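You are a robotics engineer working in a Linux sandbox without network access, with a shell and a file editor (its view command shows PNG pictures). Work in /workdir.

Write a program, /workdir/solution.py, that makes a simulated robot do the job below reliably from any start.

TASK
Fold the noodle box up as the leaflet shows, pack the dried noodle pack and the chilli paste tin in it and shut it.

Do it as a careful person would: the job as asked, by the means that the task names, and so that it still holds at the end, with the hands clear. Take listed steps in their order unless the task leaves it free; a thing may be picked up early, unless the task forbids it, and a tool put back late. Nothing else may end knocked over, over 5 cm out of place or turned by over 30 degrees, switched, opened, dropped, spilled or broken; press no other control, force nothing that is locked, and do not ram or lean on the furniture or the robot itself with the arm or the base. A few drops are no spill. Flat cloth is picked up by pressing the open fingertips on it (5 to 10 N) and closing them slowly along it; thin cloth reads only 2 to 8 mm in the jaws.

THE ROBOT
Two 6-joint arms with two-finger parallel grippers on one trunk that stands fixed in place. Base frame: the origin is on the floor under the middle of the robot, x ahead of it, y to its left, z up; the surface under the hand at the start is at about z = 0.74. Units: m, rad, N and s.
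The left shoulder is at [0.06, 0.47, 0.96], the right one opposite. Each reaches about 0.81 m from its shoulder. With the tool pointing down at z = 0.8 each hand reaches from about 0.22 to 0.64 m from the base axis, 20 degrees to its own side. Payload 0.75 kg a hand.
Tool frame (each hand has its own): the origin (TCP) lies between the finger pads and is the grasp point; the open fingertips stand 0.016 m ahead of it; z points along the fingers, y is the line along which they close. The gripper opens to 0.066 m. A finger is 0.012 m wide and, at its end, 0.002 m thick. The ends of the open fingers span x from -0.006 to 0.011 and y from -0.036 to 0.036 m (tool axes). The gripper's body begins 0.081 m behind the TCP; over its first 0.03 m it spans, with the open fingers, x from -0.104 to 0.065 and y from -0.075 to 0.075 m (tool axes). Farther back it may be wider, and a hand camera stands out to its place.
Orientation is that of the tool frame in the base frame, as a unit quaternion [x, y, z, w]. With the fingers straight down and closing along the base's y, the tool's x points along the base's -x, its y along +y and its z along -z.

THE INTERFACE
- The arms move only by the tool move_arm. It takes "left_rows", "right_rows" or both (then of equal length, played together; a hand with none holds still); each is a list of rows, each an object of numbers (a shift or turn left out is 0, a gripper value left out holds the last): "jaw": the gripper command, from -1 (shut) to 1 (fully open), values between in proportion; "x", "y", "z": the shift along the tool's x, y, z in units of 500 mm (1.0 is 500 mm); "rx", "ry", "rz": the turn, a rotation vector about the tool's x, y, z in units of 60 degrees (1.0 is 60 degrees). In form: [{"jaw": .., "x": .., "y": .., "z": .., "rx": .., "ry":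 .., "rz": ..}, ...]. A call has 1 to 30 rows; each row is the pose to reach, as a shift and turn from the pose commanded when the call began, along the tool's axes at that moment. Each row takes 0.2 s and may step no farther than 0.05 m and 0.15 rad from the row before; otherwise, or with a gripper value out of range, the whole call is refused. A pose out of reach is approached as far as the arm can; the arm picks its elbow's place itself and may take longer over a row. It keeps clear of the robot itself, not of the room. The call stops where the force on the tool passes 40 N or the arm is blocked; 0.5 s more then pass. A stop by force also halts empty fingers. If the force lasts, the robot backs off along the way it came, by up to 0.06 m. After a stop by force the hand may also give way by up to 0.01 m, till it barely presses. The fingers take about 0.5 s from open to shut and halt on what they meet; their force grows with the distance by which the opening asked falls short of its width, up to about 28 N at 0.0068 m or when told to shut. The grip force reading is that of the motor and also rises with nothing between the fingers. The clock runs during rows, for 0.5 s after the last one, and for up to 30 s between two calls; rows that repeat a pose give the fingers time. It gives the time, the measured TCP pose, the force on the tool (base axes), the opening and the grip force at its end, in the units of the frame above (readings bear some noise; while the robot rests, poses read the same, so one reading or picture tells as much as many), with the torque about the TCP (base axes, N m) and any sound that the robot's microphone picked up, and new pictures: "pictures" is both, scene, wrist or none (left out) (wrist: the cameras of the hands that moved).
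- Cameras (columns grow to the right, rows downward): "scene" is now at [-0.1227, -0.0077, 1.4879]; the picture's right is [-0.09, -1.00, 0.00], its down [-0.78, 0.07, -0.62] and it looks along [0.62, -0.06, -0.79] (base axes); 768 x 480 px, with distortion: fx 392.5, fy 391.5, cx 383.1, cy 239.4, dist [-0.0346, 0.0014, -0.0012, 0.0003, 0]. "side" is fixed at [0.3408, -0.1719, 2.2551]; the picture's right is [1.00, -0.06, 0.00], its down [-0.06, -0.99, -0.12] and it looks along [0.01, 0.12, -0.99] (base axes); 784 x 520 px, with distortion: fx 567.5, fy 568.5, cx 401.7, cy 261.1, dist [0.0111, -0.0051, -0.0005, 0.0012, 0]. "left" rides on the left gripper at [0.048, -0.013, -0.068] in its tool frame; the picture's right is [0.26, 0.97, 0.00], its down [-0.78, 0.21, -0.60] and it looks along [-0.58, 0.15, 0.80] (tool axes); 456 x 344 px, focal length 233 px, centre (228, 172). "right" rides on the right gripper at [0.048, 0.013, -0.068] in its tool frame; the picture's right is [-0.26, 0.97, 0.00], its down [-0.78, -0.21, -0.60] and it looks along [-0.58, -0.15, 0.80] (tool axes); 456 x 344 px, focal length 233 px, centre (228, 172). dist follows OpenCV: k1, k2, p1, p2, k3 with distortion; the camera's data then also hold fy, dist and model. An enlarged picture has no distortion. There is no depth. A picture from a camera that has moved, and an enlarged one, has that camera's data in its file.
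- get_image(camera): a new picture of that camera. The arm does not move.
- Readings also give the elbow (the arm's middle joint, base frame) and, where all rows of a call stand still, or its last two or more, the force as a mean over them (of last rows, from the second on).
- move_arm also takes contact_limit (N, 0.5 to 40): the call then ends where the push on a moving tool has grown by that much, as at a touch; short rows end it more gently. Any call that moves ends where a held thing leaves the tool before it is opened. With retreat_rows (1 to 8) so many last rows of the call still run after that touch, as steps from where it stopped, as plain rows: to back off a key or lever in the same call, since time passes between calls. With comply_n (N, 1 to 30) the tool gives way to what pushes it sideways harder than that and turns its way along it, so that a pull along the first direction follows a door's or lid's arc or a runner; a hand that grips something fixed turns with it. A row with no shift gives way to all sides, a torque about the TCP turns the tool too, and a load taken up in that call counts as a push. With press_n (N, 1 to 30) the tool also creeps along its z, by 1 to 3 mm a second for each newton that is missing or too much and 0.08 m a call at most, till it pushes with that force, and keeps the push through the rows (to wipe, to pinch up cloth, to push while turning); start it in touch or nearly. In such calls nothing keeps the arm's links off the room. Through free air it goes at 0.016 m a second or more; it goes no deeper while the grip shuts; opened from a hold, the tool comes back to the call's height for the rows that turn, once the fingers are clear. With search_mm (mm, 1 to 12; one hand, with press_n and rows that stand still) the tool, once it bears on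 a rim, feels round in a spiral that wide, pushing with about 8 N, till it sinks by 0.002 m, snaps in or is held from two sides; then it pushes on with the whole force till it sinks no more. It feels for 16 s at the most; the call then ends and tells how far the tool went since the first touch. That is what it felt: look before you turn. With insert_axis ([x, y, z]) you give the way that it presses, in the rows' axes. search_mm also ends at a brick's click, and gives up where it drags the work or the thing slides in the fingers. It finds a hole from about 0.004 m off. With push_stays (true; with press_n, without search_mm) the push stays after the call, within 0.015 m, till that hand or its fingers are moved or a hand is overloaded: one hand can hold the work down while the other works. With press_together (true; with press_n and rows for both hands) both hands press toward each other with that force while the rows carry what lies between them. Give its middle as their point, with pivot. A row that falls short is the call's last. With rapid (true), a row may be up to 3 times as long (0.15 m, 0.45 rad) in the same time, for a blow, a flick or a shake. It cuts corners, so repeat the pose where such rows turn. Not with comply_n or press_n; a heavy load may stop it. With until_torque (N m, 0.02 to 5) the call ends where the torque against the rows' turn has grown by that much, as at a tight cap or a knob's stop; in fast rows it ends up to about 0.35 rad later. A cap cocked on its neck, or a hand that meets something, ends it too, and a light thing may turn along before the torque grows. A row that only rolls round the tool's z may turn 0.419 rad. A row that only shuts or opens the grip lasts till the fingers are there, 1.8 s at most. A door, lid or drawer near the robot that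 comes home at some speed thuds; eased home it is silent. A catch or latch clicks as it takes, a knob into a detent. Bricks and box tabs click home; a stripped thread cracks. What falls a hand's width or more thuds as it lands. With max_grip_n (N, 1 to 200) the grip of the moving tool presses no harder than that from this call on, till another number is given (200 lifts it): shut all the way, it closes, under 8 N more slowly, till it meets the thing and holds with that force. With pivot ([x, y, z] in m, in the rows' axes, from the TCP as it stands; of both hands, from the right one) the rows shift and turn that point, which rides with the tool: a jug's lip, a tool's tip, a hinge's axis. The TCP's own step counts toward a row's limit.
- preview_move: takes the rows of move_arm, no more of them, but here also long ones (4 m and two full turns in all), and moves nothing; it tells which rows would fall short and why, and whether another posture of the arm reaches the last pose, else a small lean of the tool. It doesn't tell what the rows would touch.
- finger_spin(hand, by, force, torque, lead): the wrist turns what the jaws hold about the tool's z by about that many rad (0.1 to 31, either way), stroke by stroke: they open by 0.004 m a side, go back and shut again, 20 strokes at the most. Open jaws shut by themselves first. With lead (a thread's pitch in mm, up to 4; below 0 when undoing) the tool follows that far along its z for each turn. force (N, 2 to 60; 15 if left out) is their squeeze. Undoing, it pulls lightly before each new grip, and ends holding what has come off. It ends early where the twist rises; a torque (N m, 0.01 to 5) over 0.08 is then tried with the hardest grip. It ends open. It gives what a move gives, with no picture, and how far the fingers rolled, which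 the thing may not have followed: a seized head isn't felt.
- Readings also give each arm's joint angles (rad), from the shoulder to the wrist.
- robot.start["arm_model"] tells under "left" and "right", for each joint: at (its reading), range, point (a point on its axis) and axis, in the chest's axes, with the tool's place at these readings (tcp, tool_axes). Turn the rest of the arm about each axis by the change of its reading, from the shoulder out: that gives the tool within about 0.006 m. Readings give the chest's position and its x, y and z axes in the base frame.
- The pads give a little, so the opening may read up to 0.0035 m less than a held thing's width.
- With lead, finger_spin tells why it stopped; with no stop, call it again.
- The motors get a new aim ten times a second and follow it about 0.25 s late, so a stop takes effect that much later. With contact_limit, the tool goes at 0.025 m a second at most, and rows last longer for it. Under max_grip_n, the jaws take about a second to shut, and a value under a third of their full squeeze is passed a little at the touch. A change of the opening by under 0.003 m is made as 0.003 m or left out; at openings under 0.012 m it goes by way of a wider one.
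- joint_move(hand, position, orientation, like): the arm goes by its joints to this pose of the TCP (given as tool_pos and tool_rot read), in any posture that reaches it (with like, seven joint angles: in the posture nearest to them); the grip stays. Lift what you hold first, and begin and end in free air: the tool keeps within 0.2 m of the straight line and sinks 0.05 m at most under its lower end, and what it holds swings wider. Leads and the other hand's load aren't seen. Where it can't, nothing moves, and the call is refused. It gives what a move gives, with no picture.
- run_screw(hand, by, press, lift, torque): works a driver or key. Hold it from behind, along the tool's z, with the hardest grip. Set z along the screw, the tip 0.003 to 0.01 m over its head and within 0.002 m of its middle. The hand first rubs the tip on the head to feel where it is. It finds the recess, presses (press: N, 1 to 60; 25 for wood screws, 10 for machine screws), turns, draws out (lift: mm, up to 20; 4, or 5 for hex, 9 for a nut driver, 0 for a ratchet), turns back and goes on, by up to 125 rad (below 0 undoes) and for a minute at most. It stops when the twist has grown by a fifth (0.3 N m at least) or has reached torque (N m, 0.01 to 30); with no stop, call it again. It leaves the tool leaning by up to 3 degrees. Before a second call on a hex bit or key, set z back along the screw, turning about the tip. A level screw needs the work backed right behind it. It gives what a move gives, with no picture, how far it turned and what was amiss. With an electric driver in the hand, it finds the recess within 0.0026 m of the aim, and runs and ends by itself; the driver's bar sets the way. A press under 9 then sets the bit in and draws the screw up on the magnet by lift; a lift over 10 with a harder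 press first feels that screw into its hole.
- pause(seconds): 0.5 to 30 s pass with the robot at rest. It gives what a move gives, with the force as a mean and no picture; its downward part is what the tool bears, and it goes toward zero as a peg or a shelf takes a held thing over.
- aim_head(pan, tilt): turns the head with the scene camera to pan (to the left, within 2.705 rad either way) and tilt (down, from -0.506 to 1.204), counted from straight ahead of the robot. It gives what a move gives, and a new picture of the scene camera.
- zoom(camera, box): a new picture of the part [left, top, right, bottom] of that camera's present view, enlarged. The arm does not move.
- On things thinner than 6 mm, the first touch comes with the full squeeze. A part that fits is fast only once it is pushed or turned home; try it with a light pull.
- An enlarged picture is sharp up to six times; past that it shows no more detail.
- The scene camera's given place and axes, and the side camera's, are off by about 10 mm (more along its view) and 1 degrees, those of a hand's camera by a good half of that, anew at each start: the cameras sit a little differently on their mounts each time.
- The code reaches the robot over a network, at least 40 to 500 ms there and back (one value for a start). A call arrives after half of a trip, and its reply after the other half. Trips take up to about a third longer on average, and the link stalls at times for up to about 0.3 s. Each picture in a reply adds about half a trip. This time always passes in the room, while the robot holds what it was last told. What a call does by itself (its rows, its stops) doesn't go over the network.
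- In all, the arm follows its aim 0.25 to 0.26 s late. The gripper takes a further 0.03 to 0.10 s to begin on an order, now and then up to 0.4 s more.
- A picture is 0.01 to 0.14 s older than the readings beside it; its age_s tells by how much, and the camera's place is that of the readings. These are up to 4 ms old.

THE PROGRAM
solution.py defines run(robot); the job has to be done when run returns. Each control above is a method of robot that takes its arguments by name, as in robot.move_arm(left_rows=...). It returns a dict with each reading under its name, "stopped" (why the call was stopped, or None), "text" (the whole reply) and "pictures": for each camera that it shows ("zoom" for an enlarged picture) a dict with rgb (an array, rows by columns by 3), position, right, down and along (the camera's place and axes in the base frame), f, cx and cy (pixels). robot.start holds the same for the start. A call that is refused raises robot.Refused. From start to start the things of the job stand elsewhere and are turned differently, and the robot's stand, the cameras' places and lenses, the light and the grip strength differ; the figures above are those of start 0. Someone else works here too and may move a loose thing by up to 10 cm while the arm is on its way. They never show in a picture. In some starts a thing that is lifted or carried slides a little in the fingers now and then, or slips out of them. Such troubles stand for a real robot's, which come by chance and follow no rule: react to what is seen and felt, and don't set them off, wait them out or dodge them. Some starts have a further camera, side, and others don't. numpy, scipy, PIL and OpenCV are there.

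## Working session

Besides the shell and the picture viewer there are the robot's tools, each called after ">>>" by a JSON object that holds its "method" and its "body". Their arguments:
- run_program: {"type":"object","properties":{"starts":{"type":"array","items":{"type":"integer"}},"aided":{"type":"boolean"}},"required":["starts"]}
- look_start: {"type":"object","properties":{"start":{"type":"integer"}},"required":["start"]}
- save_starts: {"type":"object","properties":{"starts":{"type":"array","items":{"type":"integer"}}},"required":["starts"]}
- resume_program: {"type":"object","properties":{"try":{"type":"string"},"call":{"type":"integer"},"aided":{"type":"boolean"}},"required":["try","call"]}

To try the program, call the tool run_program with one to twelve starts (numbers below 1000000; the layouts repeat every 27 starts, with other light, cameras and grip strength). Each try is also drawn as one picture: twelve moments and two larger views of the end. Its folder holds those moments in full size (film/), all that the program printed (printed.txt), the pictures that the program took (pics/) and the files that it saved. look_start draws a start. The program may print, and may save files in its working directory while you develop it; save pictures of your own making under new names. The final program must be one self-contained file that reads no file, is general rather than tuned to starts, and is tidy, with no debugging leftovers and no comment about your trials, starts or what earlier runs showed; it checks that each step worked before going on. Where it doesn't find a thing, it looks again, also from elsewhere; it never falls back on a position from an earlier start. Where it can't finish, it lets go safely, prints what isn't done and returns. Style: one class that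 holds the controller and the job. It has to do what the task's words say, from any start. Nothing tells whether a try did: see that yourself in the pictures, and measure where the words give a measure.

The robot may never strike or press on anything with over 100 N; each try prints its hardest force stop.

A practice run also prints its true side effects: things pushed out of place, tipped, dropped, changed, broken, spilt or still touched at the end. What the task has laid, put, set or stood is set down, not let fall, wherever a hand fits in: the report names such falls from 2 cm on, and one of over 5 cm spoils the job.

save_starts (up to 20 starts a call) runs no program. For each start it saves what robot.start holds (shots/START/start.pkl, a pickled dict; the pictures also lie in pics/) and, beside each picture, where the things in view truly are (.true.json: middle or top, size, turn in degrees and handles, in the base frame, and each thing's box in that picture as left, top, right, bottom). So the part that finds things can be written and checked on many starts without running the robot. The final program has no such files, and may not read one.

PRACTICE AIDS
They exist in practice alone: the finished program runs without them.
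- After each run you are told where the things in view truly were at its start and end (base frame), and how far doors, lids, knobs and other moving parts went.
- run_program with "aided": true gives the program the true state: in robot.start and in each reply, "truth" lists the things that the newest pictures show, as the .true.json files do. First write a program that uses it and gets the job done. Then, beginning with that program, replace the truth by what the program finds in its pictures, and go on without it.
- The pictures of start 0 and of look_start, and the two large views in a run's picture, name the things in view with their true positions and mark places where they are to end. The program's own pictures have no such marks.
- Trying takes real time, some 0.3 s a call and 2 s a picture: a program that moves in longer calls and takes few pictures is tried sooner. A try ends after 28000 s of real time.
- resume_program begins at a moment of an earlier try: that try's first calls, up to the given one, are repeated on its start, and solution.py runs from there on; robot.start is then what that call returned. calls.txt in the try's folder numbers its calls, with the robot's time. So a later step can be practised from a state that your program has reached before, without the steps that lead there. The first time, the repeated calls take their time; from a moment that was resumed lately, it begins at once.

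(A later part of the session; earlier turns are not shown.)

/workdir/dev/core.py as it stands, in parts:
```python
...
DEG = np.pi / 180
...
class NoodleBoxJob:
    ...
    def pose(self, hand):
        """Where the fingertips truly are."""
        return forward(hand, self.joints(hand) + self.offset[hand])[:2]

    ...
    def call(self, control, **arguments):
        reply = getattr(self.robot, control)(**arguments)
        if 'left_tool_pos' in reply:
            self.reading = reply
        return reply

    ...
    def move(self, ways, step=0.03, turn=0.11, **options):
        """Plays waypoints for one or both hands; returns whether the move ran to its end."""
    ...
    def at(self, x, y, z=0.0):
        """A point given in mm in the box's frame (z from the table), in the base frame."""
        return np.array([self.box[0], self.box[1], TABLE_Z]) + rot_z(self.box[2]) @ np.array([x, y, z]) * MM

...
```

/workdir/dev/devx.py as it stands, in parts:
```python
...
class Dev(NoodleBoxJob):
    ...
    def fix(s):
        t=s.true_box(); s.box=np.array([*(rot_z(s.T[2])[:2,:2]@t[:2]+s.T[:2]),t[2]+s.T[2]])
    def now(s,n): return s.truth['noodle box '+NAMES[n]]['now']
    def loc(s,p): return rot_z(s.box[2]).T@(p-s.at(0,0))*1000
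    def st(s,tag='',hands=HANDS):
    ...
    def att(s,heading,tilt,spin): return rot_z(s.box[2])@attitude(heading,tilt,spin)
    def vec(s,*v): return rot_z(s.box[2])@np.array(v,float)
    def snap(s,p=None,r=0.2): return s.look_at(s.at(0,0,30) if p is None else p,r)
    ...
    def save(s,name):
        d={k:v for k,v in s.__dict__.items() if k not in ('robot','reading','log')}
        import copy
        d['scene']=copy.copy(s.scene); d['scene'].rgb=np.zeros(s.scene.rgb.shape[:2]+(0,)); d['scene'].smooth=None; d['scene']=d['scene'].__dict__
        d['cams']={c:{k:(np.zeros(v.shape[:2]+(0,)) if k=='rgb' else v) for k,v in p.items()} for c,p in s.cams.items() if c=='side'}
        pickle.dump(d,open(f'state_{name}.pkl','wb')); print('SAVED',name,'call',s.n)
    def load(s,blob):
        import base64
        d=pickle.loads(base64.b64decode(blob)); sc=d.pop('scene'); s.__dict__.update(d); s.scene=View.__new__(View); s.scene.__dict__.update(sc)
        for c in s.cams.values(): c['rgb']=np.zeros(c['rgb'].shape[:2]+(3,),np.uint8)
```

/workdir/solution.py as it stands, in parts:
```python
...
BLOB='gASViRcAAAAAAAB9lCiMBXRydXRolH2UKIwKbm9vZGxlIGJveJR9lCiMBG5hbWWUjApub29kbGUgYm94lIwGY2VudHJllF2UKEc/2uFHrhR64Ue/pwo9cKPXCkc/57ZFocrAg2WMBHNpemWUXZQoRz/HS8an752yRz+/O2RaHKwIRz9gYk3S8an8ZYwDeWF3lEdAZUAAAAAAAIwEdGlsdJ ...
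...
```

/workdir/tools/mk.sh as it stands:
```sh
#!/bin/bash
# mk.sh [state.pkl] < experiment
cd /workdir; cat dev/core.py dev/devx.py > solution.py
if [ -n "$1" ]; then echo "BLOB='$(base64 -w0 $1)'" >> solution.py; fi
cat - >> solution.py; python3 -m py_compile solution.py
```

```bash
cd /workdir; tools/mk.sh runs/008_start6/state_cal.pkl <<'E'
def run(robot):
    s=Dev(robot); s.load(BLOB); s.fix()
    R_=lambda *w,**k:s.move({'right':list(w)},**k)
    R_(dict(at=s.at(0,37,80),axes=s.att(-110,20,-110),jaw=1),dict(at=s.at(0,37,15)),dict(at=s.at(0,37,4),push=[0,0,-5],rows=3)); s.st('press',['right'])
    b0=s.box.copy(); b1=np.array([0.45,0.0,145*DEG]); way=[]
    for u in np.linspace(0,1,11)[1:]:
        s.box=b0+(b1-b0)*u; way.append(dict(at=s.at(0,37,4),axes=s.att(-110,20,-110)))
    R_(*way,dict(rows=2)); s.st('dragged',['right'])
    R_(dict(push=[0,0,0],rows=2),dict(at=s.at(0,37,60))); s.st('up',['right']); s.fix()
    s.move({'right':[dict(at=s.at(-20,30,80),axes=s.att(-110,40,-110),jaw=-1),dict(at=s.at(-20,30,15)),dict(at=s.at(-20,30,5),push=[0,0,-6],rows=3)],
            'left':[dict(at=s.at(161,-20,80),axes=s.att(180,12,90),jaw=-1),dict(at=s.at(161,-20,12))]}); s.st('above'); s.save('hold')
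    L=lambda *w,**k:s.move({'left':list(w)},**k)
    L(dict(at=s.at(161,-20,0.8),push=[0,0,-1],rows=3)); s.st('land',['left'])
    L(dict(at=s.at(155,-20,0.8),push=s.vec(-5,0,-1),rows=3)); s.st('push',['left'])
    arc=lambda a,r,off=0:s.at(91+r*np.cos(a*DEG)+off*np.sin(a*DEG),-20,1+r*np.sin(a*DEG)-off*np.cos(a*DEG))
    for a,f in ((3,5),(7,4),(12,3),(20,2),(30,1)):
        L(dict(at=arc(a,64),push=s.vec(-f*np.cos(a*DEG),0,-f*np.sin(a*DEG)),rows=3)); s.st(f'lift{a}',['left'])
        if a in(7,30): s.snap(s.at(100,0,20),0.15)
    L(dict(at=arc(30,80),push=[0,0,0])); s.st('rel',['left'])
    if s.now('side+')<5: return
    L(dict(at=s.at(175,-20,8),axes=s.att(180,45,90)),dict(at=s.at(150,-20,4))); s.st('under',['left']); s.snap(s.at(100,0,20),0.15)
    last=10
    for top in (45,70,90,110,130,150):
        L(*[dict(at=arc(a,48,3)) for a in np.arange(last,top+1,10)],dict(at=arc(top,48,3),rows=2)); s.st(f'fold{top}',['left'])
        if top in (90,130,150): s.snap(s.at(100,0,20),0.15)
        last=max(top-70,10)
        L(*[dict(at=arc(a,48,3)) for a in np.arange(top,last-1,-10)],dict(rows=2)); s.st(f'back{last}',['left'])
    s.call('pause',seconds=10); s.st('10s',['left'])
    s.call('pause',seconds=30); s.st('40s',['left'])
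E
```

```text
(no output)
```

>>> {"method": "resume_program", "body": {"try": "008_start6", "call": 11, "aided": true}}

```text
start 6: the program ran to its end; ended at 54 s after 14 calls; force stops 0; side effects: noodle box is still touched; picture: runs/010_start6/film.png
truly, at the start (base frame, m): noodle box middle [0.42, -0.045, 0.741], turned 170.0 degrees; dried noodle pack middle [0.367, 0.402, 0.749], turned 80.0 degrees; noodle box inside top [0.419, -0.047, 0.742], turned 170.0 degrees; chilli paste tin middle [0.459, -0.44, 0.748], turned -48.0 degrees; noodle box right front ear middle [0.314, 0.061, 0.741], turned to -0.0 degrees (shut 90.0, open 0.0); noodle box lid middle [0.389, -0.226, 0.741], turned to 0.0 degrees (shut 90.0, open 0.0); noodle box front wall middle [0.435, 0.046, 0.741], turned to -0.0 degrees (shut 90.0, open 0.0); noodle box wall top middle [0.441, 0.081, 0.741], turned to -0.0 degrees (shut 90.0, open 0.0); noodle box inner wall middle [0.447, 0.115, 0.741], turned to -0.0 degrees (shut 90.0, open 0.0); noodle box right side middle [0.299, -0.024, 0.741], turned to 0.0 degrees (shut 90.0, open 0.0); noodle box lid tongue middle [0.377, -0.296, 0.741], turned to 0.0 degrees (shut 90.0, open 0.0); noodle box back wall middle [0.404, -0.137, 0.741], turned to -0.0 degrees (shut 90.0, open 0.0); noodle box right back ear middle [0.28, -0.097, 0.741], turned to 0.0 degrees (shut 90.0, open 0.0); noodle box left back ear middle [0.535, -0.14, 0.741], turned to 0.0 degrees (shut 90.0, open 0.0); noodle box left front ear middle [0.554, 0.02, 0.741], turned to -0.0 degrees (shut 90.0, open 0.0); noodle box left side middle [0.54, -0.065, 0.741], turned to 0.0 degrees (shut 90.0, open 0.0)
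truly, at the end (base frame, m): noodle box middle [0.453, -0.004, 0.741], turned 153.0 degrees; dried noodle pack middle [0.367, 0.402, 0.749], turned 80.0 degrees; noodle box inside top [0.451, -0.007, 0.742], turned 153.0 degrees; chilli paste tin middle [0.459, -0.44, 0.748], turned -48.0 degrees; noodle box back wall middle [0.41, -0.087, 0.741], turned to 0.0 degrees (shut 90.0, open 0.0); noodle box right side middle [0.344, 0.051, 0.741], turned to 0.1 degrees (shut 90.0, open 0.0); noodle box right front ear middle [0.383, 0.128, 0.741], turned to 0.0 degrees (shut 90.0, open 0.0); noodle box right back ear middle [0.304, -0.012, 0.741], turned to 0.1 degrees (shut 90.0, open 0.0); noodle box left side middle [0.561, -0.059, 0.741], turned to 0.1 degrees (shut 90.0, open 0.0); noodle box left back ear middle [0.534, -0.129, 0.741], turned to 0.1 degrees (shut 90.0, open 0.0); noodle box front wall middle [0.495, 0.078, 0.741], turned to 0.0 degrees (shut 90.0, open 0.0); noodle box lid middle [0.369, -0.168, 0.741], turned to 0.0 degrees (shut 90.0, open 0.0); noodle box left front ear middle [0.6, 0.018, 0.741], turned to -0.0 degrees (shut 90.0, open 0.0); noodle box wall top middle [0.51, 0.109, 0.741], turned to -0.0 degrees (shut 90.0, open 0.0); noodle box inner wall middle [0.526, 0.14, 0.741], turned to -0.0 degrees (shut 90.0, open 0.0); noodle box lid tongue middle [0.337, -0.231, 0.741], turned to 0.0 degrees (shut 90.0, open 0.0)
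truly, parts that move: noodle box right front ear turns from 90 (shut) to 0 (open) degrees: -0 at the start, -0 to -0 on the way, 0 at the end; noodle box lid turns from 90 (shut) to 0 (open) degrees: 0 at the start, 0 to 0 on the way, 0 at the end; noodle box front wall turns from 90 (shut) to 0 (open) degrees: -0 at the start, -0 to -0 on the way, 0 at the end; noodle box wall top turns from 90 (shut) to 0 (open) degrees: -0 at the start, -0 to -0 on the way, -0 at the end; noodle box inner wall turns from 90 (shut) to 0 (open) degrees: -0 at the start, -0 to -0 on the way, -0 at the end; noodle box right side turns from 90 (shut) to 0 (open) degrees: 0 at the start, 0 to 0.2 on the way, 0.1 at the end; noodle box lid tongue turns from 90 (shut) to 0 (open) degrees: 0 at the start, 0 to 0 on the way, 0 at the end; noodle box back wall turns from 90 (shut) to 0 (open) degrees: -0 at the start, -0 to -0 on the way, 0 at the end
[12] press |r 2.6 38.7 3.4 e 2.6 1.7 -0.6 F 3 4 8 |box -1 -2 0.6 
[13] dragged |r -5.1 40.1 3.4 e -5.1 3.1 -0.6 F -1 10 8 |box 1 4 11.1 
[14] up |r 0.2 36.9 61.3 e 0.2 -0.1 1.3 F -0 0 -4 |box 2 2 10.6 
[15] above |l 161.2 -22.6 10.0 e 0.2 -2.6 -2.0 F -0 1 4 |r -21.4 29.8 5.1 e -1.4 -0.2 0.1 F 2 6 10 |box -1 -3 0.2 
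SAVED hold call 15
[16] land |l 162.4 -23.0 1.8 e 1.4 -3.0 1.0 F 7 -6 13 |box -1 -3 0.2 
[17] push |l 149.7 -22.0 2.0 e -5.3 -2.0 1.2 F 8 -3 5 |box -3 -3 -0.9 
[18] lift3 |l 139.5 -30.1 8.1 e -15.4 -10.1 3.8 F -1 1 -5 |box -7 -3 -2.5 
[19] lift7 |l 141.6 -29.4 11.6 e -12.9 -9.4 2.8 F -1 0 -6 |box -7 -3 -2.5 
[21] lift12 |l 144.3 -27.3 15.7 e -9.3 -7.3 1.4 F -1 -0 -5 |box -7 -3 -2.6 
[22] lift20 |l 144.3 -25.7 23.5 e -6.8 -5.7 0.6 F -0 0 -5 |box -7 -3 -2.3 
[23] lift30 |l 143.7 -24.3 33.1 e -2.7 -4.3 0.1 F 0 -0 -5 |box -7 -3 -2.3 
[25] rel |l 161.3 -20.7 41.8 e 1.0 -0.7 0.8 F -6 6 -5 |box -7 -3 -2.3
```

```bash
cd /workdir; tools/mk.sh runs/010_start6/state_hold.pkl <<'E'
def run(robot):
    s=Dev(robot); s.load(BLOB); s.fix()
    L=lambda *w,**k:s.move({'left':list(w)},**k)
    s.move({'right':[dict(at=s.pose('right')[0],push=[0,0,-14],rows=3)]}); s.st('hold')
    for face,tilt,f in (('pad',6,2),('pad',6,4),('pad',20,3),('pad',35,3),('shut',0,3),('shut',12,3),('shut',22,3),('x',0,3)):
        s.fix(); R=s.att(180,tilt,180 if face=='x' else 90)
        off=np.zeros(3)
        if face=='pad':
            off=R@[0,0.0165,0]; off*=np.sign(-off[2])
        lead={'pad':0,'shut':2.5,'x':7}[face]
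        P=lambda x,z:s.at(x+lead,-20,z)-off
        L(dict(at=P(158,25),axes=R,jaw=0 if face=='pad' else -1,rows=4),dict(at=P(158,8)),dict(at=P(158,2.5),push=[0,0,-3],rows=3))
        q=s.loc(s.pose('left')[0]+off); z0=q[2]; print(face,tilt,f,'land',q)
        L(dict(at=P(152,z0),push=s.vec(-f,0,-1.5),rows=3),dict(rows=2)); q=s.loc(s.pose('left')[0]+off); s.st(f'  push {q[0]-lead:.1f} {q[2]:.1f}',[])
        for dz in (1,3,8):
            L(dict(at=P(152,z0+dz),push=s.vec(-f,0,0),rows=3)); q=s.loc(s.pose('left')[0]+off); s.st(f'  up {q[0]-lead:.1f} {q[2]:.1f}',[])
        L(dict(at=P(165,25),push=[0,0,0])); s.st('  rel',[])
        if s.now('side+')>0.7:
            L(dict(at=s.at(140,-20,30),jaw=-1,rows=3),dict(at=s.at(140,-20,4),push=[0,0,-3],rows=4),dict(at=s.at(140,-20,30),push=[0,0,0])); s.st('  flat',[])
E
```

```text
(no output)
```

>>> {"method": "resume_program", "body": {"try": "010_start6", "call": 15, "aided": true}}

```text
start 6: the program ran to its end; ended at 128 s after 55 calls; force stops 0; side effects: noodle box is still touched; picture: runs/011_start6/film.png
truly, at the start (base frame, m): noodle box middle [0.42, -0.045, 0.741], turned 170.0 degrees; dried noodle pack middle [0.367, 0.402, 0.749], turned 80.0 degrees; noodle box inside top [0.419, -0.047, 0.742], turned 170.0 degrees; chilli paste tin middle [0.459, -0.44, 0.748], turned -48.0 degrees; noodle box right front ear middle [0.314, 0.061, 0.741], turned to -0.0 degrees (shut 90.0, open 0.0); noodle box lid middle [0.389, -0.226, 0.741], turned to 0.0 degrees (shut 90.0, open 0.0); noodle box front wall middle [0.435, 0.046, 0.741], turned to -0.0 degrees (shut 90.0, open 0.0); noodle box wall top middle [0.441, 0.081, 0.741], turned to -0.0 degrees (shut 90.0, open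 0.0); noodle box inner wall middle [0.447, 0.115, 0.741], turned to -0.0 degrees (shut 90.0, open 0.0); noodle box right side middle [0.299, -0.024, 0.741], turned to 0.0 degrees (shut 90.0, open 0.0); noodle box lid tongue middle [0.377, -0.296, 0.741], turned to 0.0 degrees (shut 90.0, open 0.0); noodle box back wall middle [0.404, -0.137, 0.741], turned to -0.0 degrees (shut 90.0, open 0.0); noodle box right back ear middle [0.28, -0.097, 0.741], turned to 0.0 degrees (shut 90.0, open 0.0); noodle box left back ear middle [0.535, -0.14, 0.741], turned to 0.0 degrees (shut 90.0, open 0.0); noodle box left front ear middle [0.554, 0.02, 0.741], turned to -0.0 degrees (shut 90.0, open 0.0); noodle box left side middle [0.54, -0.065, 0.741], turned to 0.0 degrees (shut 90.0, open 0.0)
truly, at the end (base frame, m): noodle box middle [0.455, -0.005, 0.741], turned 153.0 degrees; dried noodle pack middle [0.367, 0.402, 0.749], turned 80.0 degrees; noodle box inside top [0.454, -0.008, 0.742], turned 153.0 degrees; chilli paste tin middle [0.459, -0.44, 0.748], turned -48.0 degrees; noodle box right side middle [0.346, 0.05, 0.741], turned to 0.0 degrees (shut 90.0, open 0.0); noodle box back wall middle [0.413, -0.089, 0.741], turned to 0.1 degrees (shut 90.0, open 0.0); noodle box right front ear middle [0.385, 0.127, 0.741], turned to 0.1 degrees (shut 90.0, open 0.0); noodle box right back ear middle [0.306, -0.014, 0.741], turned to 0.1 degrees (shut 90.0, open 0.0); noodle box left side middle [0.564, -0.06, 0.741], turned to 0.2 degrees (shut 90.0, open 0.0); noodle box left back ear middle [0.536, -0.13, 0.741], turned to 0.1 degrees (shut 90.0, open 0.0); noodle box front wall middle [0.496, 0.077, 0.741], turned to 0.1 degrees (shut 90.0, open 0.0); noodle box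 lid middle [0.372, -0.17, 0.741], turned to -0.1 degrees (shut 90.0, open 0.0); noodle box left front ear middle [0.602, 0.017, 0.741], turned to -0.0 degrees (shut 90.0, open 0.0); noodle box wall top middle [0.512, 0.108, 0.741], turned to -0.1 degrees (shut 90.0, open 0.0); noodle box inner wall middle [0.528, 0.139, 0.741], turned to -0.0 degrees (shut 90.0, open 0.0); noodle box lid tongue middle [0.34, -0.233, 0.741], turned to 0.0 degrees (shut 90.0, open 0.0)
truly, parts that move: noodle box right front ear turns from 90 (shut) to 0 (open) degrees: -0 at the start, -0 to 0.1 on the way, 0.1 at the end; noodle box lid turns from 90 (shut) to 0 (open) degrees: 0 at the start, -0.1 to 0 on the way, -0.1 at the end; noodle box front wall turns from 90 (shut) to 0 (open) degrees: -0 at the start, -0 to 0.2 on the way, 0.1 at the end; noodle box wall top turns from 90 (shut) to 0 (open) degrees: -0 at the start, -0.1 to -0 on the way, -0.1 at the end; noodle box inner wall turns from 90 (shut) to 0 (open) degrees: -0 at the start, -0 to -0 on the way, -0 at the end; noodle box right side turns from 90 (shut) to 0 (open) degrees: 0 at the start, 0 to 6.7 on the way, 0 at the end; noodle box lid tongue turns from 90 (shut) to 0 (open) degrees: 0 at the start, 0 to 0 on the way, 0 at the end; noodle box back wall turns from 90 (shut) to 0 (open) degrees: -0 at the start, -0 to 0.1 on the way, 0.1 at the end
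[16] hold |l 162.3 -20.6 9.3 e 0.4 -2.7 -2.7 F -1 1 2 |r -20.7 32.4 5.0 e -0.4 -0.2 -0.2 F 2 8 20 |box 0 0 0.0 
pad 6 2 land [160.3939 -21.9461   1.6424]
[18]   push 151.3 1.9 |box 0 0 0.0 
[19]   up 150.6 2.6 |box 0 0 0.0 S+=1
[20]   up 150.7 2.5 |box 0 0 -0.1 S+=1
[21]   up 146.7 10.3 |box -1 -0 -0.1 S+=1
[22]   rel |box -1 -0 -0.2 S+=1
[23]   flat |box -1 -0 -0.2 
pad 6 4 land [160.6506 -21.467    1.8476]
[25]   push 149.8 1.8 |box -1 0 -0.2 
[26]   up 149.3 2.0 |box -1 0 -0.2 
[27]   up 148.3 2.5 |box -2 0 -0.5 
[28]   up 141.2 11.7 |box -3 1 -0.5 S+=1
[29]   rel |box -3 1 -0.5 S+=1
[30]   flat |box -3 1 -0.5 S+=1
pad 20 3 land [160.1724 -21.116    2.0873]
[32]   push 150.7 2.6 |box -1 -0 0.0 S+=1
[33]   up 150.3 2.9 |box -1 -0 -0.4 S+=1
[34]   up 149.9 4.0 |box -1 -0 -0.3 S+=2
[35]   up 144.7 14.0 |box -2 -1 -0.3 S+=1
[36]   rel |box -2 -1 -0.3 S+=1
[37]   flat |box -2 -1 -0.3 S+=1
pad 35 3 land [157.3073 -18.5503   2.577 ]
[39]   push 151.9 2.7 |box 0 0 -0.2 S+=1
[40]   up 151.6 3.1 |box 0 0 -0.2 S+=1
[41]   up 145.5 8.4 |box 0 0 -0.2 S+=1
[42]   up 146.1 12.8 |box 0 0 -0.2 S+=1
[43]   rel |box 0 0 -0.2 S+=1
shut 0 3 land [164.7386 -22.9832   1.5637]
[45]   push 149.9 1.6 |box 0 0 -0.5 
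[46]   up 149.8 2.0 |box 0 0 -0.6 S+=1
[47]   up 149.8 2.4 |box -1 -0 -0.6 S+=1
[48]   up 149.2 8.3 |box -1 -0 -0.6 S+=7
[49]   rel |box -1 -0 -0.6 
shut 12 3 land [163.9687 -20.1228   1.7238]
[51]   push 150.0 1.7 |box 0 0 0.1 
[52]   up 149.9 2.1 |box 0 0 0.1 
[53]   up 143.7 7.7 |box -1 0 -0.3 S+=1
[54]   up 142.4 13.2 |box -1 0 -0.3 S+=1
[55]   rel |box -1 0 -0.3 S+=1
[56]   flat |box -1 0 -0.3 
shut 22 3 land [160.912  -19.4946   1.9457]
[58]   push 150.8 2.2 |box 0 0 0.0 
[59]   up 150.5 2.5 |box 0 0 -0.1 
[60]   up 150.5 3.6 |box 0 0 -0.1 S+=1
[61]   up 145.3 12.7 |box 0 0 -0.1 S+=1
[62]   rel |box 0 0 -0.1 S+=1
[63]   flat |box 0 0 -0.1 S+=1
x 0 3 land [167.5422 -20.9972   1.4714]
[65]   push 154.5 1.6 |box 0 0 0.0 S+=1
[66]   up 149.3 2.8 |box 0 0 -0.1 S+=2
[67]   up 148.7 3.0 |box -1 -0 -0.3 S+=2
[68]   up 144.7 10.9 |box -1 -0 -0.3 S+=1
[69]   rel |box -1 -0 -0.3 S+=1
[70]   flat |box -1 -0 -0.3
```

```bash
cd /workdir && ls && ls runs | tail -20 && cat dev/core.py
```

```text
__pycache__
dev
pics
runs
shots
solution.py
start0
tmp
tools
003_start5
004_start18
005_start18
006_start6
007_start20
007_start6
008_start6
009_start6
010_start6
011_start6
import cv2
import numpy as np
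from scipy.ndimage import map_coordinates
from scipy.optimize import least_squares
from scipy.spatial.transform import Rotation

DEG = np.pi / 180
MM = 0.001
UP = np.array([0.0, 0.0, 1.0])
TABLE_Z = 0.74
HANDS = ('left', 'right')
SIDE = {'left': 1, 'right': -1}

# ---------------------------------------------------------------- the arms
TIP = np.array([0.0025, 0.0, 0.016])          # fingertips in the tool frame
WRIST_TO_TIP = TIP + [0.0, 0.0, 0.1997]
UPPER_ARM, FOREARM = np.hypot(0.06, 0.3), 0.3
STIFFNESS = np.array([46.0, 260.0, 230.0, 12.0, 60.0, 10.0])        # N m / rad
FRICTION = np.array([1.4, 13.0, 8.0, 3.5, 4.0, 3.5]) * 1e-3         # rad of dead band
SAG = np.array([0.0, 0.040, 0.020, 0.06, 0.035, 0.0])               # rad per metre of lever


def rot(axis, angle):
    """Rotation matrix about a unit axis."""
    x, y, z = axis
    k = np.array([[0, -z, y], [z, 0, -x], [-y, x, 0]], float)
    return np.eye(3) + np.sin(angle) * k + (1 - np.cos(angle)) * k @ k


def rot_x(angle):
    return rot((1, 0, 0), angle)


def rot_y(angle):
    return rot((0, 1, 0), angle)


def rot_z(angle):
    return rot((0, 0, 1), angle)


def from_vector(vector):
    angle = np.linalg.norm(vector)
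    return rot(np.asarray(vector) / angle, angle) if angle > 1e-12 else np.eye(3)


def to_vector(matrix):
    return Rotation.from_matrix(matrix).as_rotvec()


def unit(vector):
    vector = np.asarray(vector, float)
    return vector / np.linalg.norm(vector, axis=-1, keepdims=True)


def wrap(angle):
    return (angle + np.pi) % (2 * np.pi) - np.pi


def attitude(heading, tilt, spin):
    """Tool pointing down, leant by tilt so that it points toward heading; its -x faces spin (degrees)."""
    across = (np.sin(heading * DEG), -np.cos(heading * DEG), 0)
    return rot(across, tilt * DEG) @ rot_z(spin * DEG) @ np.diag([-1.0, 1.0, -1.0])


def shoulder(hand):
    return np.array([0.06, 0.47 * SIDE[hand], 0.96])


def forward(hand, q):
    """Fingertip position, tool axes and position Jacobian at these joint angles."""
    m = -SIDE[hand]
    waist = rot_z(m * q[0])
    upper = waist @ rot_y(q[1])
    elbow = shoulder(hand) + upper @ [0.06, 0, 0.3]
    fore = upper @ rot_y(q[2] - np.pi / 2)
    wrist = elbow + fore[:, 0] * FOREARM
    rolled = fore @ rot_x(m * q[3])
    bent = rolled @ rot_y(q[4])
    axes = bent @ rot_x(m * q[5]) @ rot_y(np.pi / 2)
    tip = wrist + axes @ WRIST_TO_TIP
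    joints = np.array([m * UP, waist[:, 1], waist[:, 1], m * fore[:, 0], rolled[:, 1], m * bent[:, 0]])
    points = np.array([shoulder(hand), shoulder(hand), elbow, wrist, wrist, wrist])
    return tip, axes, np.cross(joints, tip - points).T


def inverse(hand, tip, axes):
    """Joint angles (elbow up, wrist bent down) for a fingertip pose, and the stretch of the arm."""
    m = -SIDE[hand]
    d = tip - axes @ WRIST_TO_TIP - shoulder(hand)
    out, stretch = np.hypot(d[0], d[1]), np.linalg.norm(d)
    heading = np.arctan2(d[1], d[0])
    cosine = (UPPER_ARM ** 2 + stretch ** 2 - FOREARM ** 2) / (2 * UPPER_ARM * stretch)
    rise = np.arctan2(d[2], out) + np.arccos(np.clip(cosine, -1, 1))
    lean = np.arctan2(0.3, 0.06) - rise
    pitch = -np.arctan2(d[2] - UPPER_ARM * np.sin(rise), out - UPPER_ARM * np.cos(rise))
    w = (rot_z(heading) @ rot_y(pitch)).T @ axes @ rot_y(-np.pi / 2)
    return np.array([m * heading, lean, pitch - lean + np.pi / 2, m * np.arctan2(w[1, 0], -w[2, 0]),
                     np.arccos(np.clip(w[0, 0], -1, 1)), m * np.arctan2(w[0, 1], w[0, 2])]), stretch


# ---------------------------------------------------------------- the blank (mm; x across, y toward the lid)
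def mirrored(half):
    return half + [(-x, y) for x, y in half[::-1]]


def flipped(outline):
    return [(-x, y) for x, y in outline[::-1]]


SIDE_WALL = [(91, -58.8), (153, -58.8), (153, 58.8), (91, 58.8)]
FRONT_EAR = [(93.5, -114), (141.5, -114), (151.5, -94.5), (151.5, -58.8), (93.5, -58.8)]
BACK_EAR = [(97.5, 58.8), (151, 58.8), (147, 94.5), (120.5, 94.5)]
# name: parent, a point of the crease, the crease's axis, outline (anticlockwise)
PANELS = {
    'floor': (None, None, None, mirrored([(91, -61.2), (91, 61.2)])),
    'side+': ('floor', (91, 0), (0, -1, 0), SIDE_WALL),
    'side-': ('floor', (-91, 0), (0, 1, 0), flipped(SIDE_WALL)),
    'front ear+': ('side+', (0, -58.8), (-1, 0, 0), FRONT_EAR),
    'front ear-': ('side-', (0, -58.8), (-1, 0, 0), flipped(FRONT_EAR)),
    'back ear+': ('side+', (0, 58.8), (1, 0, 0), BACK_EAR),
    'back ear-': ('side-', (0, 58.8), (1, 0, 0), flipped(BACK_EAR)),
    'front': ('floor', (0, -61.2), (-1, 0, 0), mirrored([(91, -123.3), (91, -61.2)])),
    'top': ('front', (0, -123.3), (-1, 0, 0), mirrored([(89, -131.2), (89, -123.3)])),
    'inner': ('top', (0, -131.2), (-1, 0, 0), mirrored([(85.5, -191.7), (89, -131.2)])),
    'back': ('floor', (0, 61.2), (1, 0, 0), mirrored([(91, 61.2), (91, 125.4)])),
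    'lid': ('back', (0, 125.4), (1, 0, 0), mirrored([(91, 125.4), (91, 242.5)])),
    'tongue': ('lid', (0, 242.5), (1, 0, 0), mirrored([(22, 242.5), (22, 256.5), (14, 268.3)])),
}
OUTLINE = mirrored([(33, -191.7), (34, -194), (66, -194), (67, -191.7), (85.5, -191.7), (89, -131.2), (89, -123.3),
                    (91, -123.3), (91, -114), (141.5, -114), (151.5, -94.5), (151.5, -58.8), (153, -58.8), (153, 58.8),
                    (151, 58.8), (147, 94.5), (120.5, 94.5), (97.5, 58.8), (91, 58.8), (91, 242.5), (22, 242.5),
                    (22, 256.5), (14, 268.3)])
SLOTS = [[(x0, y0), (x0, y1), (x1, y1), (x1, y0)]
         for x0, x1, y0, y1 in ((32, 69, -55.7, -51.7), (-69, -32, -55.7, -51.7), (-25, 25, -130, -124.7))]
CARD = 2 * MM


def edge_samples(outlines, spacing=5):
    """Points (m) along the edges of outlines, and the normals that point away from the card."""
    points, normals = [], []
    for outline in outlines:
        corners = np.array(outline, float)
        for a, b in zip(corners, np.roll(corners, -1, axis=0)):
            length = np.linalg.norm(b - a)
            if length > 10:
                along = (b - a) / length
                for s in np.linspace(3, length - 3, max(2, int(length / spacing))):
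                    points.append([*(a + along * s) * MM, 0])
                    normals.append([along[1], -along[0], 0])
    return np.array(points), np.array(normals)


FLAT_POINTS, FLAT_NORMALS = edge_samples([OUTLINE] + SLOTS)


class View:
    """A picture with its lens, and the camera's place as best known."""

    def __init__(self, picture):
        self.rgb = picture['rgb']
        self.origin = np.array(picture['position'], float)
        u, _, v = np.linalg.svd(np.array([picture['right'], picture['down'], picture['along']], float).T)
        self.axes = u @ v
        self.focal = np.array([picture['f'], picture.get('fy', picture['f'])])
        self.centre = np.array([picture['cx'], picture['cy']]) - 0.5
        self.dist = picture.get('dist')
        self.smooth = cv2.GaussianBlur(self.rgb.astype(np.float32), (0, 0), 0.8)

    def project(self, points, origin=None, axes=None):
        d = (points - (self.origin if origin is None else origin)) @ (self.axes if axes is None else axes)
        xy = d[..., :2] / np.maximum(d[..., 2:], 1e-3)
        if self.dist is not None:
            k1, k2, p1, p2, k3 = self.dist
            x, y = xy[..., 0], xy[..., 1]
            r2 = np.minimum(x * x + y * y, 3.0)
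            gain = 1 + r2 * (k1 + r2 * (k2 + r2 * k3))
            xy = np.stack([x * gain + 2 * p1 * x * y + p2 * (r2 + 2 * x * x),
                           y * gain + p1 * (r2 + 2 * y * y) + 2 * p2 * x * y], -1)
        return xy * self.focal + self.centre

    def sample(self, image, pixels, outside=0.0, order=1):
        return map_coordinates(image, [pixels[..., 1], pixels[..., 0]], order=order, cval=outside)

    def warmth(self):
        """How much redder than blue each pixel is: high on card, low on the table."""
        return (self.smooth[..., 0] - self.smooth[..., 2]) / (self.smooth.sum(-1) + 20)

    def hidden(self):
        """Where the robot's own dark parts are."""
        value = self.smooth.max(-1)
        dark = (value < 0.5 * np.percentile(value, 85)) & (self.warmth() < 0.14)
        return cv2.dilate(cv2.morphologyEx(dark.astype(np.uint8), cv2.MORPH_OPEN, np.ones((3, 3))), np.ones((7, 7)))

    def plan(self, z, step, area=(0.1, 0.85, -0.75, 0.75)):
        """The picture laid onto a level plane: colours, and the place of each cell."""
        x, y = np.meshgrid(np.arange(area[0], area[1], step), np.arange(area[2], area[3], step), indexing='ij')
        places = np.stack([x, y, np.full_like(x, z)], -1)
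        pixels = self.project(places).astype(np.float32)
        return cv2.remap(self.smooth, pixels[..., 0], pixels[..., 1], cv2.INTER_LINEAR), places


class Unfinished(Exception):
    """A step of the job could not be done."""


class NoodleBoxJob:
    def __init__(self, robot):
        self.robot = robot
        self.reading = robot.start
        self.offset = {h: np.zeros(6) for h in HANDS}
        self.mount = {h: np.zeros(6) for h in HANDS}
        self.head_error = np.zeros(6)
        self.scene = None
        self.aim, self.sent, self.slack, self.push = {}, {}, {}, {}
        self.jaw = {h: 1.0 for h in HANDS}
        for hand in HANDS:
            self.take_over(hand)
        self.box = np.zeros(3)

    # ------------------------------------------------------------ moving
    def read_pose(self, hand):
        axes = Rotation.from_quat(self.reading[hand + '_tool_rot']).as_matrix()
        return np.array(self.reading[hand + '_tool_pos']) + axes @ TIP, axes

    def joints(self, hand):
        return inverse(hand, *self.read_pose(hand))[0]

    def pose(self, hand):
        """Where the fingertips truly are."""
        return forward(hand, self.joints(hand) + self.offset[hand])[:2]

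    def take_over(self, hand):
        self.sent[hand] = self.read_pose(hand)
        self.aim[hand] = self.pose(hand)
        self.slack[hand] = np.zeros(6)
        self.push[hand] = np.zeros(3)

    def call(self, control, **arguments):
        reply = getattr(self.robot, control)(**arguments)
        if 'left_tool_pos' in reply:
            self.reading = reply
        return reply

    def command_for(self, hand, tip, axes, push):
        """The pose to command so that the soft, rubbing arm comes to this pose and pushes with this force."""
        q = inverse(hand, tip, axes)[0]
        moved = q - inverse(hand, *self.aim[hand])[0]
        self.slack[hand] = np.clip(self.slack[hand] + 10 * moved, -FRICTION, FRICTION)
        self.aim[hand], self.push[hand] = (tip, axes), push
        jacobian = forward(hand, q)[2]
        lead = self.slack[hand] + SAG * jacobian[2] + jacobian.T @ push / STIFFNESS
        return forward(hand, q - self.offset[hand] + lead)[:2]

    def rows_along(self, hand, way, step, turn):
        """Splits waypoints (dicts of at, axes, jaw, push, rows) into steps of one row each."""
        (tip, axes), push, steps = self.aim[hand], self.push[hand], []
        for point in way:
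            to_tip, to_axes = np.array(point.get('at', tip), float), point.get('axes', axes)
            to_push = np.array(point.get('push', push), float)
            swing = to_vector(axes.T @ to_axes)
            count = int(np.ceil(max(np.linalg.norm(to_tip - tip) / step, np.linalg.norm(swing) / turn,
                                    point.get('rows', 1)) - 1e-6))
            for s in np.arange(1, count + 1) / count:
                steps.append((tip + (to_tip - tip) * s, axes @ from_vector(swing * s), push + (to_push - push) * s,
                              point.get('jaw')))
            tip, axes, push = to_tip, to_axes, to_push
        return steps

    def move(self, ways, step=0.03, turn=0.11, **options):
        """Plays waypoints for one or both hands; returns whether the move ran to its end."""
        steps = {h: self.rows_along(h, way, step, turn) for h, way in ways.items()}
        count = max(len(s) for s in steps.values())
        poses = {h: [] for h in steps}
        last = {h: self.sent[h] for h in steps}
        for i in range(count):
            goal = {}
            for hand, own in steps.items():
                tip, axes, push, jaw = own[min(i, len(own) - 1)]
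                self.jaw[hand] = self.jaw[hand] if jaw is None else jaw
                goal[hand] = self.command_for(hand, tip, axes, push)
            swing = {h: to_vector(last[h][1].T @ goal[h][1]) for h in steps}
            parts = int(np.ceil(max(max(np.linalg.norm(goal[h][0] - last[h][0]) / 0.046,
                                        np.linalg.norm(swing[h]) / 0.145, 1) for h in steps)))
            for hand in steps:
                for s in np.arange(1, parts + 1) / parts:
                    poses[hand].append((last[hand][0] + (goal[hand][0] - last[hand][0]) * s,
                                        last[hand][1] @ from_vector(swing[hand] * s), self.jaw[hand]))
            last = goal
        for first in range(0, len(poses[hand]), 30):
            rows = {h + '_rows': self.rows_for(h, poses[h][first:first + 30]) for h in poses}
            if self.call('move_arm', **rows, **options)['stopped']:
                for hand in HANDS:
                    self.take_over(hand)
                return False
        return True

    def rows_for(self, hand, poses):
        start, start_axes = self.sent[hand]
        rows = []
        for tip, axes, jaw in poses:
            shift = start_axes.T @ ((tip - axes @ TIP) - (start - start_axes @ TIP)) / 0.5
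            turn = to_vector(start_axes.T @ axes) / (60 * DEG)
            rows.append(dict(zip(('x', 'y', 'z', 'rx', 'ry', 'rz', 'jaw'), map(float, (*shift, *turn, jaw)))))
        self.sent[hand] = poses[-1][:2]
        return rows

    def jump(self, hand, tip, axes):
        """Goes to a pose in free air by the joints, which also fixes the arm's posture and commanded pose."""
        tip, axes = self.sent[hand] = self.command_for(hand, np.array(tip, float), axes, np.zeros(3))
        like = np.insert(inverse(hand, tip, axes)[0], 2, 0.0)
        self.call('joint_move', hand=hand, position=(tip - axes @ TIP).tolist(),
                  orientation=Rotation.from_matrix(axes).as_quat().tolist(), like=like.tolist())

    def park_pose(self, hand):
        return np.array([0.33, 0.42 * SIDE[hand], 1.0]), attitude(0, 0, -10 * SIDE[hand])

    # ------------------------------------------------------------ looking
    def at(self, x, y, z=0.0):
        """A point given in mm in the box's frame (z from the table), in the base frame."""
        return np.array([self.box[0], self.box[1], TABLE_Z]) + rot_z(self.box[2]) @ np.array([x, y, z]) * MM

    def head_view(self, picture):
        view = View(picture)
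        view.told = view.origin, view.axes
        view.origin, view.axes = self.head_place(view, self.head_error)
        return view

    @staticmethod
    def head_place(view, error):
        return view.told[0] + error[:3], from_vector(error[3:]) @ view.told[1]

    def look_at(self, point, radius):
        """An enlarged picture by the head's camera of what lies within radius of a point."""
        height, width = self.scene.rgb.shape[:2]
        half = np.clip(radius / ((point - self.scene.origin) @ self.scene.axes[:, 2]) * self.scene.focal[0],
                       width / 12, width / 2) * np.array([1, height / width])
        middle = np.clip(self.scene.project(point), half, [width, height] - half)
        box = [int(v) for v in (*(middle - half), *(middle + half))]
        return self.head_view(self.call('zoom', camera='scene', box=box)['pictures']['zoom'])

    def hand_view(self, hand, picture):
        view = View(picture)
        tip, axes = self.read_pose(hand)
        view.hand, view.joints = hand, self.joints(hand)
        view.told = axes.T @ (view.origin - tip), axes.T @ view.axes
        view.origin, view.axes = self.hand_place(view, self.offset[hand], self.mount[hand])
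        return view

    @staticmethod
    def hand_place(view, offset, mount):
        tip, axes, _ = forward(view.hand, view.joints + offset)
        return tip + axes @ (view.told[0] + mount[:3]), axes @ from_vector(mount[3:]) @ view.told[1]

    @staticmethod
    def search_blank(view):
        """The place and turn at which the flat blank's shape best matches the card-coloured area, and the match."""
        step = 0.005
        colours, places = view.plan(TABLE_Z, step)
        value = colours.max(-1)
        warmth = (colours[..., 0] - colours[..., 2]) / (colours.sum(-1) + 20)
        lit = value > 0.5 * np.percentile(value, 80)
        middle = lit & (np.abs(places[..., 1]) < 0.5) & (places[..., 0] < 0.6)
        evidence = np.clip((warmth - np.percentile(warmth[middle], 25) - 0.07) / 0.04, -1, 1) * lit
        best = (-1.0, None)
        for yaw in np.arange(0, 360, 4) * DEG:
            shape = np.zeros((131, 131), np.uint8)
            corners = np.array(OUTLINE) * MM @ rot_z(yaw)[:2, :2].T / step + 65
            cv2.fillPoly(shape, [np.round(corners[:, ::-1] * 16).astype(np.int32)], 1, shift=4)
            kernel = 2.0 * shape - cv2.dilate(shape, np.ones((11, 11)))
            match = cv2.filter2D(evidence.astype(np.float32), -1, kernel / np.abs(kernel).sum(),
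                                 borderType=cv2.BORDER_CONSTANT)
            cell = np.unravel_index(match.argmax(), match.shape)
            if match[cell] > best[0]:
                best = (match[cell], np.array([*places[cell][:2], yaw]))
        return best[1], best[0]

    def match_flat(self, view, reach):
        """Finds the flat blank's edges in a view whose place may be off; returns edge points (box frame), pixels, normals."""
        turn, middle = rot_z(self.box[2]), self.at(0, 0)
        facing = (((view.origin - middle) @ turn - FLAT_POINTS) * FLAT_NORMALS).sum(1) > 0
        own = FLAT_POINTS + np.outer(~facing, UP) * CARD
        points, along = own @ turn.T + middle, np.cross(UP, FLAT_NORMALS) @ turn.T
        warmth, hidden = view.warmth(), view.hidden()

        def seen(error, these):
            return view.project(these, view.origin + error[:3], from_vector(error[3:]) @ view.axes)

        error = np.zeros(6)
        for radius in np.maximum(reach * np.array([1, 0.8, 0.6, 0.4, 0.25, 0.15, 0.1, 0.0]), 3):
            pixels = seen(error, points)
            tangent = seen(error, points + along * MM) - pixels
            normal = unit(np.stack([-tangent[:, 1], tangent[:, 0]], 1) + 1e-9)
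            shifts = np.arange(-radius, radius + 0.1, 0.25 if radius < 5 else 0.5)
            line = pixels[:, None] + shifts[:, None] * normal[:, None]
            fall = view.sample(warmth, line - 0.7 * normal[:, None]) - view.sample(warmth, line + 0.7 * normal[:, None])
            fall[view.sample(hidden, line, 1, 0) > 0] = 0
            good = fall.max(1) > 0.015
            if good.sum() < 30:
                return None
            found = (pixels + shifts[fall.argmax(1)][:, None] * normal)[good]

            def misses(e):
                return ((seen(e, points[good]) - found) * normal[good]).sum(1)

            error = least_squares(lambda e: np.r_[misses(e), e[:3] / 0.02, e[3:] / 0.1], error, loss='cauchy',
                                  f_scale=max(radius / 5, 0.7), max_nfev=15).x
        close = np.abs(misses(error)) < 1.5
        if close.sum() < 60 or close.mean() < 0.7:
            return None
        return own[good][close], found[close], normal[good][close]

    def fit_calibration(self, matches):
        """Fits the blank's place, the joints' zero errors and the cameras' mounts to all edges seen."""
        spread = np.r_[[0.03, 0.03, 0.1], [0.012] * 3, [0.02] * 3, np.tile([0.04] * 6 + [0.007] * 3 + [0.012] * 3, 2)]
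        start = np.r_[self.box, np.zeros(30)]

        def split(scaled):
            v = start + scaled * spread
            return v[:3], v[3:9], {'left': v[9:15], 'right': v[21:27]}, {'left': v[15:21], 'right': v[27:33]}

        def misses(scaled):
            box, head, offset, mount = split(scaled)
            out = [scaled]
            for view, (own, found, normal) in matches:
                hand = getattr(view, 'hand', None)
                place = self.hand_place(view, offset[hand], mount[hand]) if hand else self.head_place(view, head)
                pixels = view.project(own @ rot_z(box[2]).T + [box[0], box[1], TABLE_Z], *place)
                out.append(((pixels - found) * normal).sum(1) / (2.0 if hand else 1.0))
            return np.concatenate(out)

        fit = least_squares(misses, np.zeros(33), max_nfev=20)
        self.box, self.head_error, self.offset, self.mount = split(fit.x)
        self.scene.origin, self.scene.axes = self.head_place(self.scene, self.head_error)
        for hand in HANDS:
            self.aim[hand] = self.pose(hand)
        return 2 * np.std(fit.fun[33:])

    def calibrate(self):
        for hand in HANDS:
            self.jump(hand, *self.park_pose(hand))
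        self.scene = self.head_view(self.call('aim_head', pan=0.0, tilt=0.95)['pictures']['scene'])
        self.box, match = self.search_blank(self.scene)
        view = self.look_at(self.at(0, 37), 0.3)
        matches = [(view, self.match_flat(view, 20))]
        middle = self.at(0, 30)
        middle[0] = max(middle[0], 0.42)
        for ahead, aside, height, heading, tilt, spin in (
                (-0.10, 0.16, 0.17, -54, 12, -54), (-0.08, 0.15, 0.13, -54, 25, -110), (-0.03, 0.16, 0.14, -60, 12, 0),
                (-0.10, 0.14, 0.12, -15, 25, -20), (-0.04, 0.14, 0.14, -100, 25, -75), (-0.08, 0.16, 0.15, -60, 20, -140)):
            self.move({h: [dict(at=middle + [ahead, aside * SIDE[h], height], jaw=1,
                                axes=attitude(heading * SIDE[h], tilt, spin * SIDE[h])), dict(rows=3)]
                       for h in HANDS}, pictures='wrist')
            for hand in HANDS:
                view = self.hand_view(hand, self.reading['pictures'][hand])
                matches.append((view, self.match_flat(view, 30)))
        print('match', match, [m and len(m[0]) for _, m in matches])
        rms = self.fit_calibration([m for m in matches if m[1]])
        print('rms', rms, self.box, self.head_error, self.offset, self.mount)
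```

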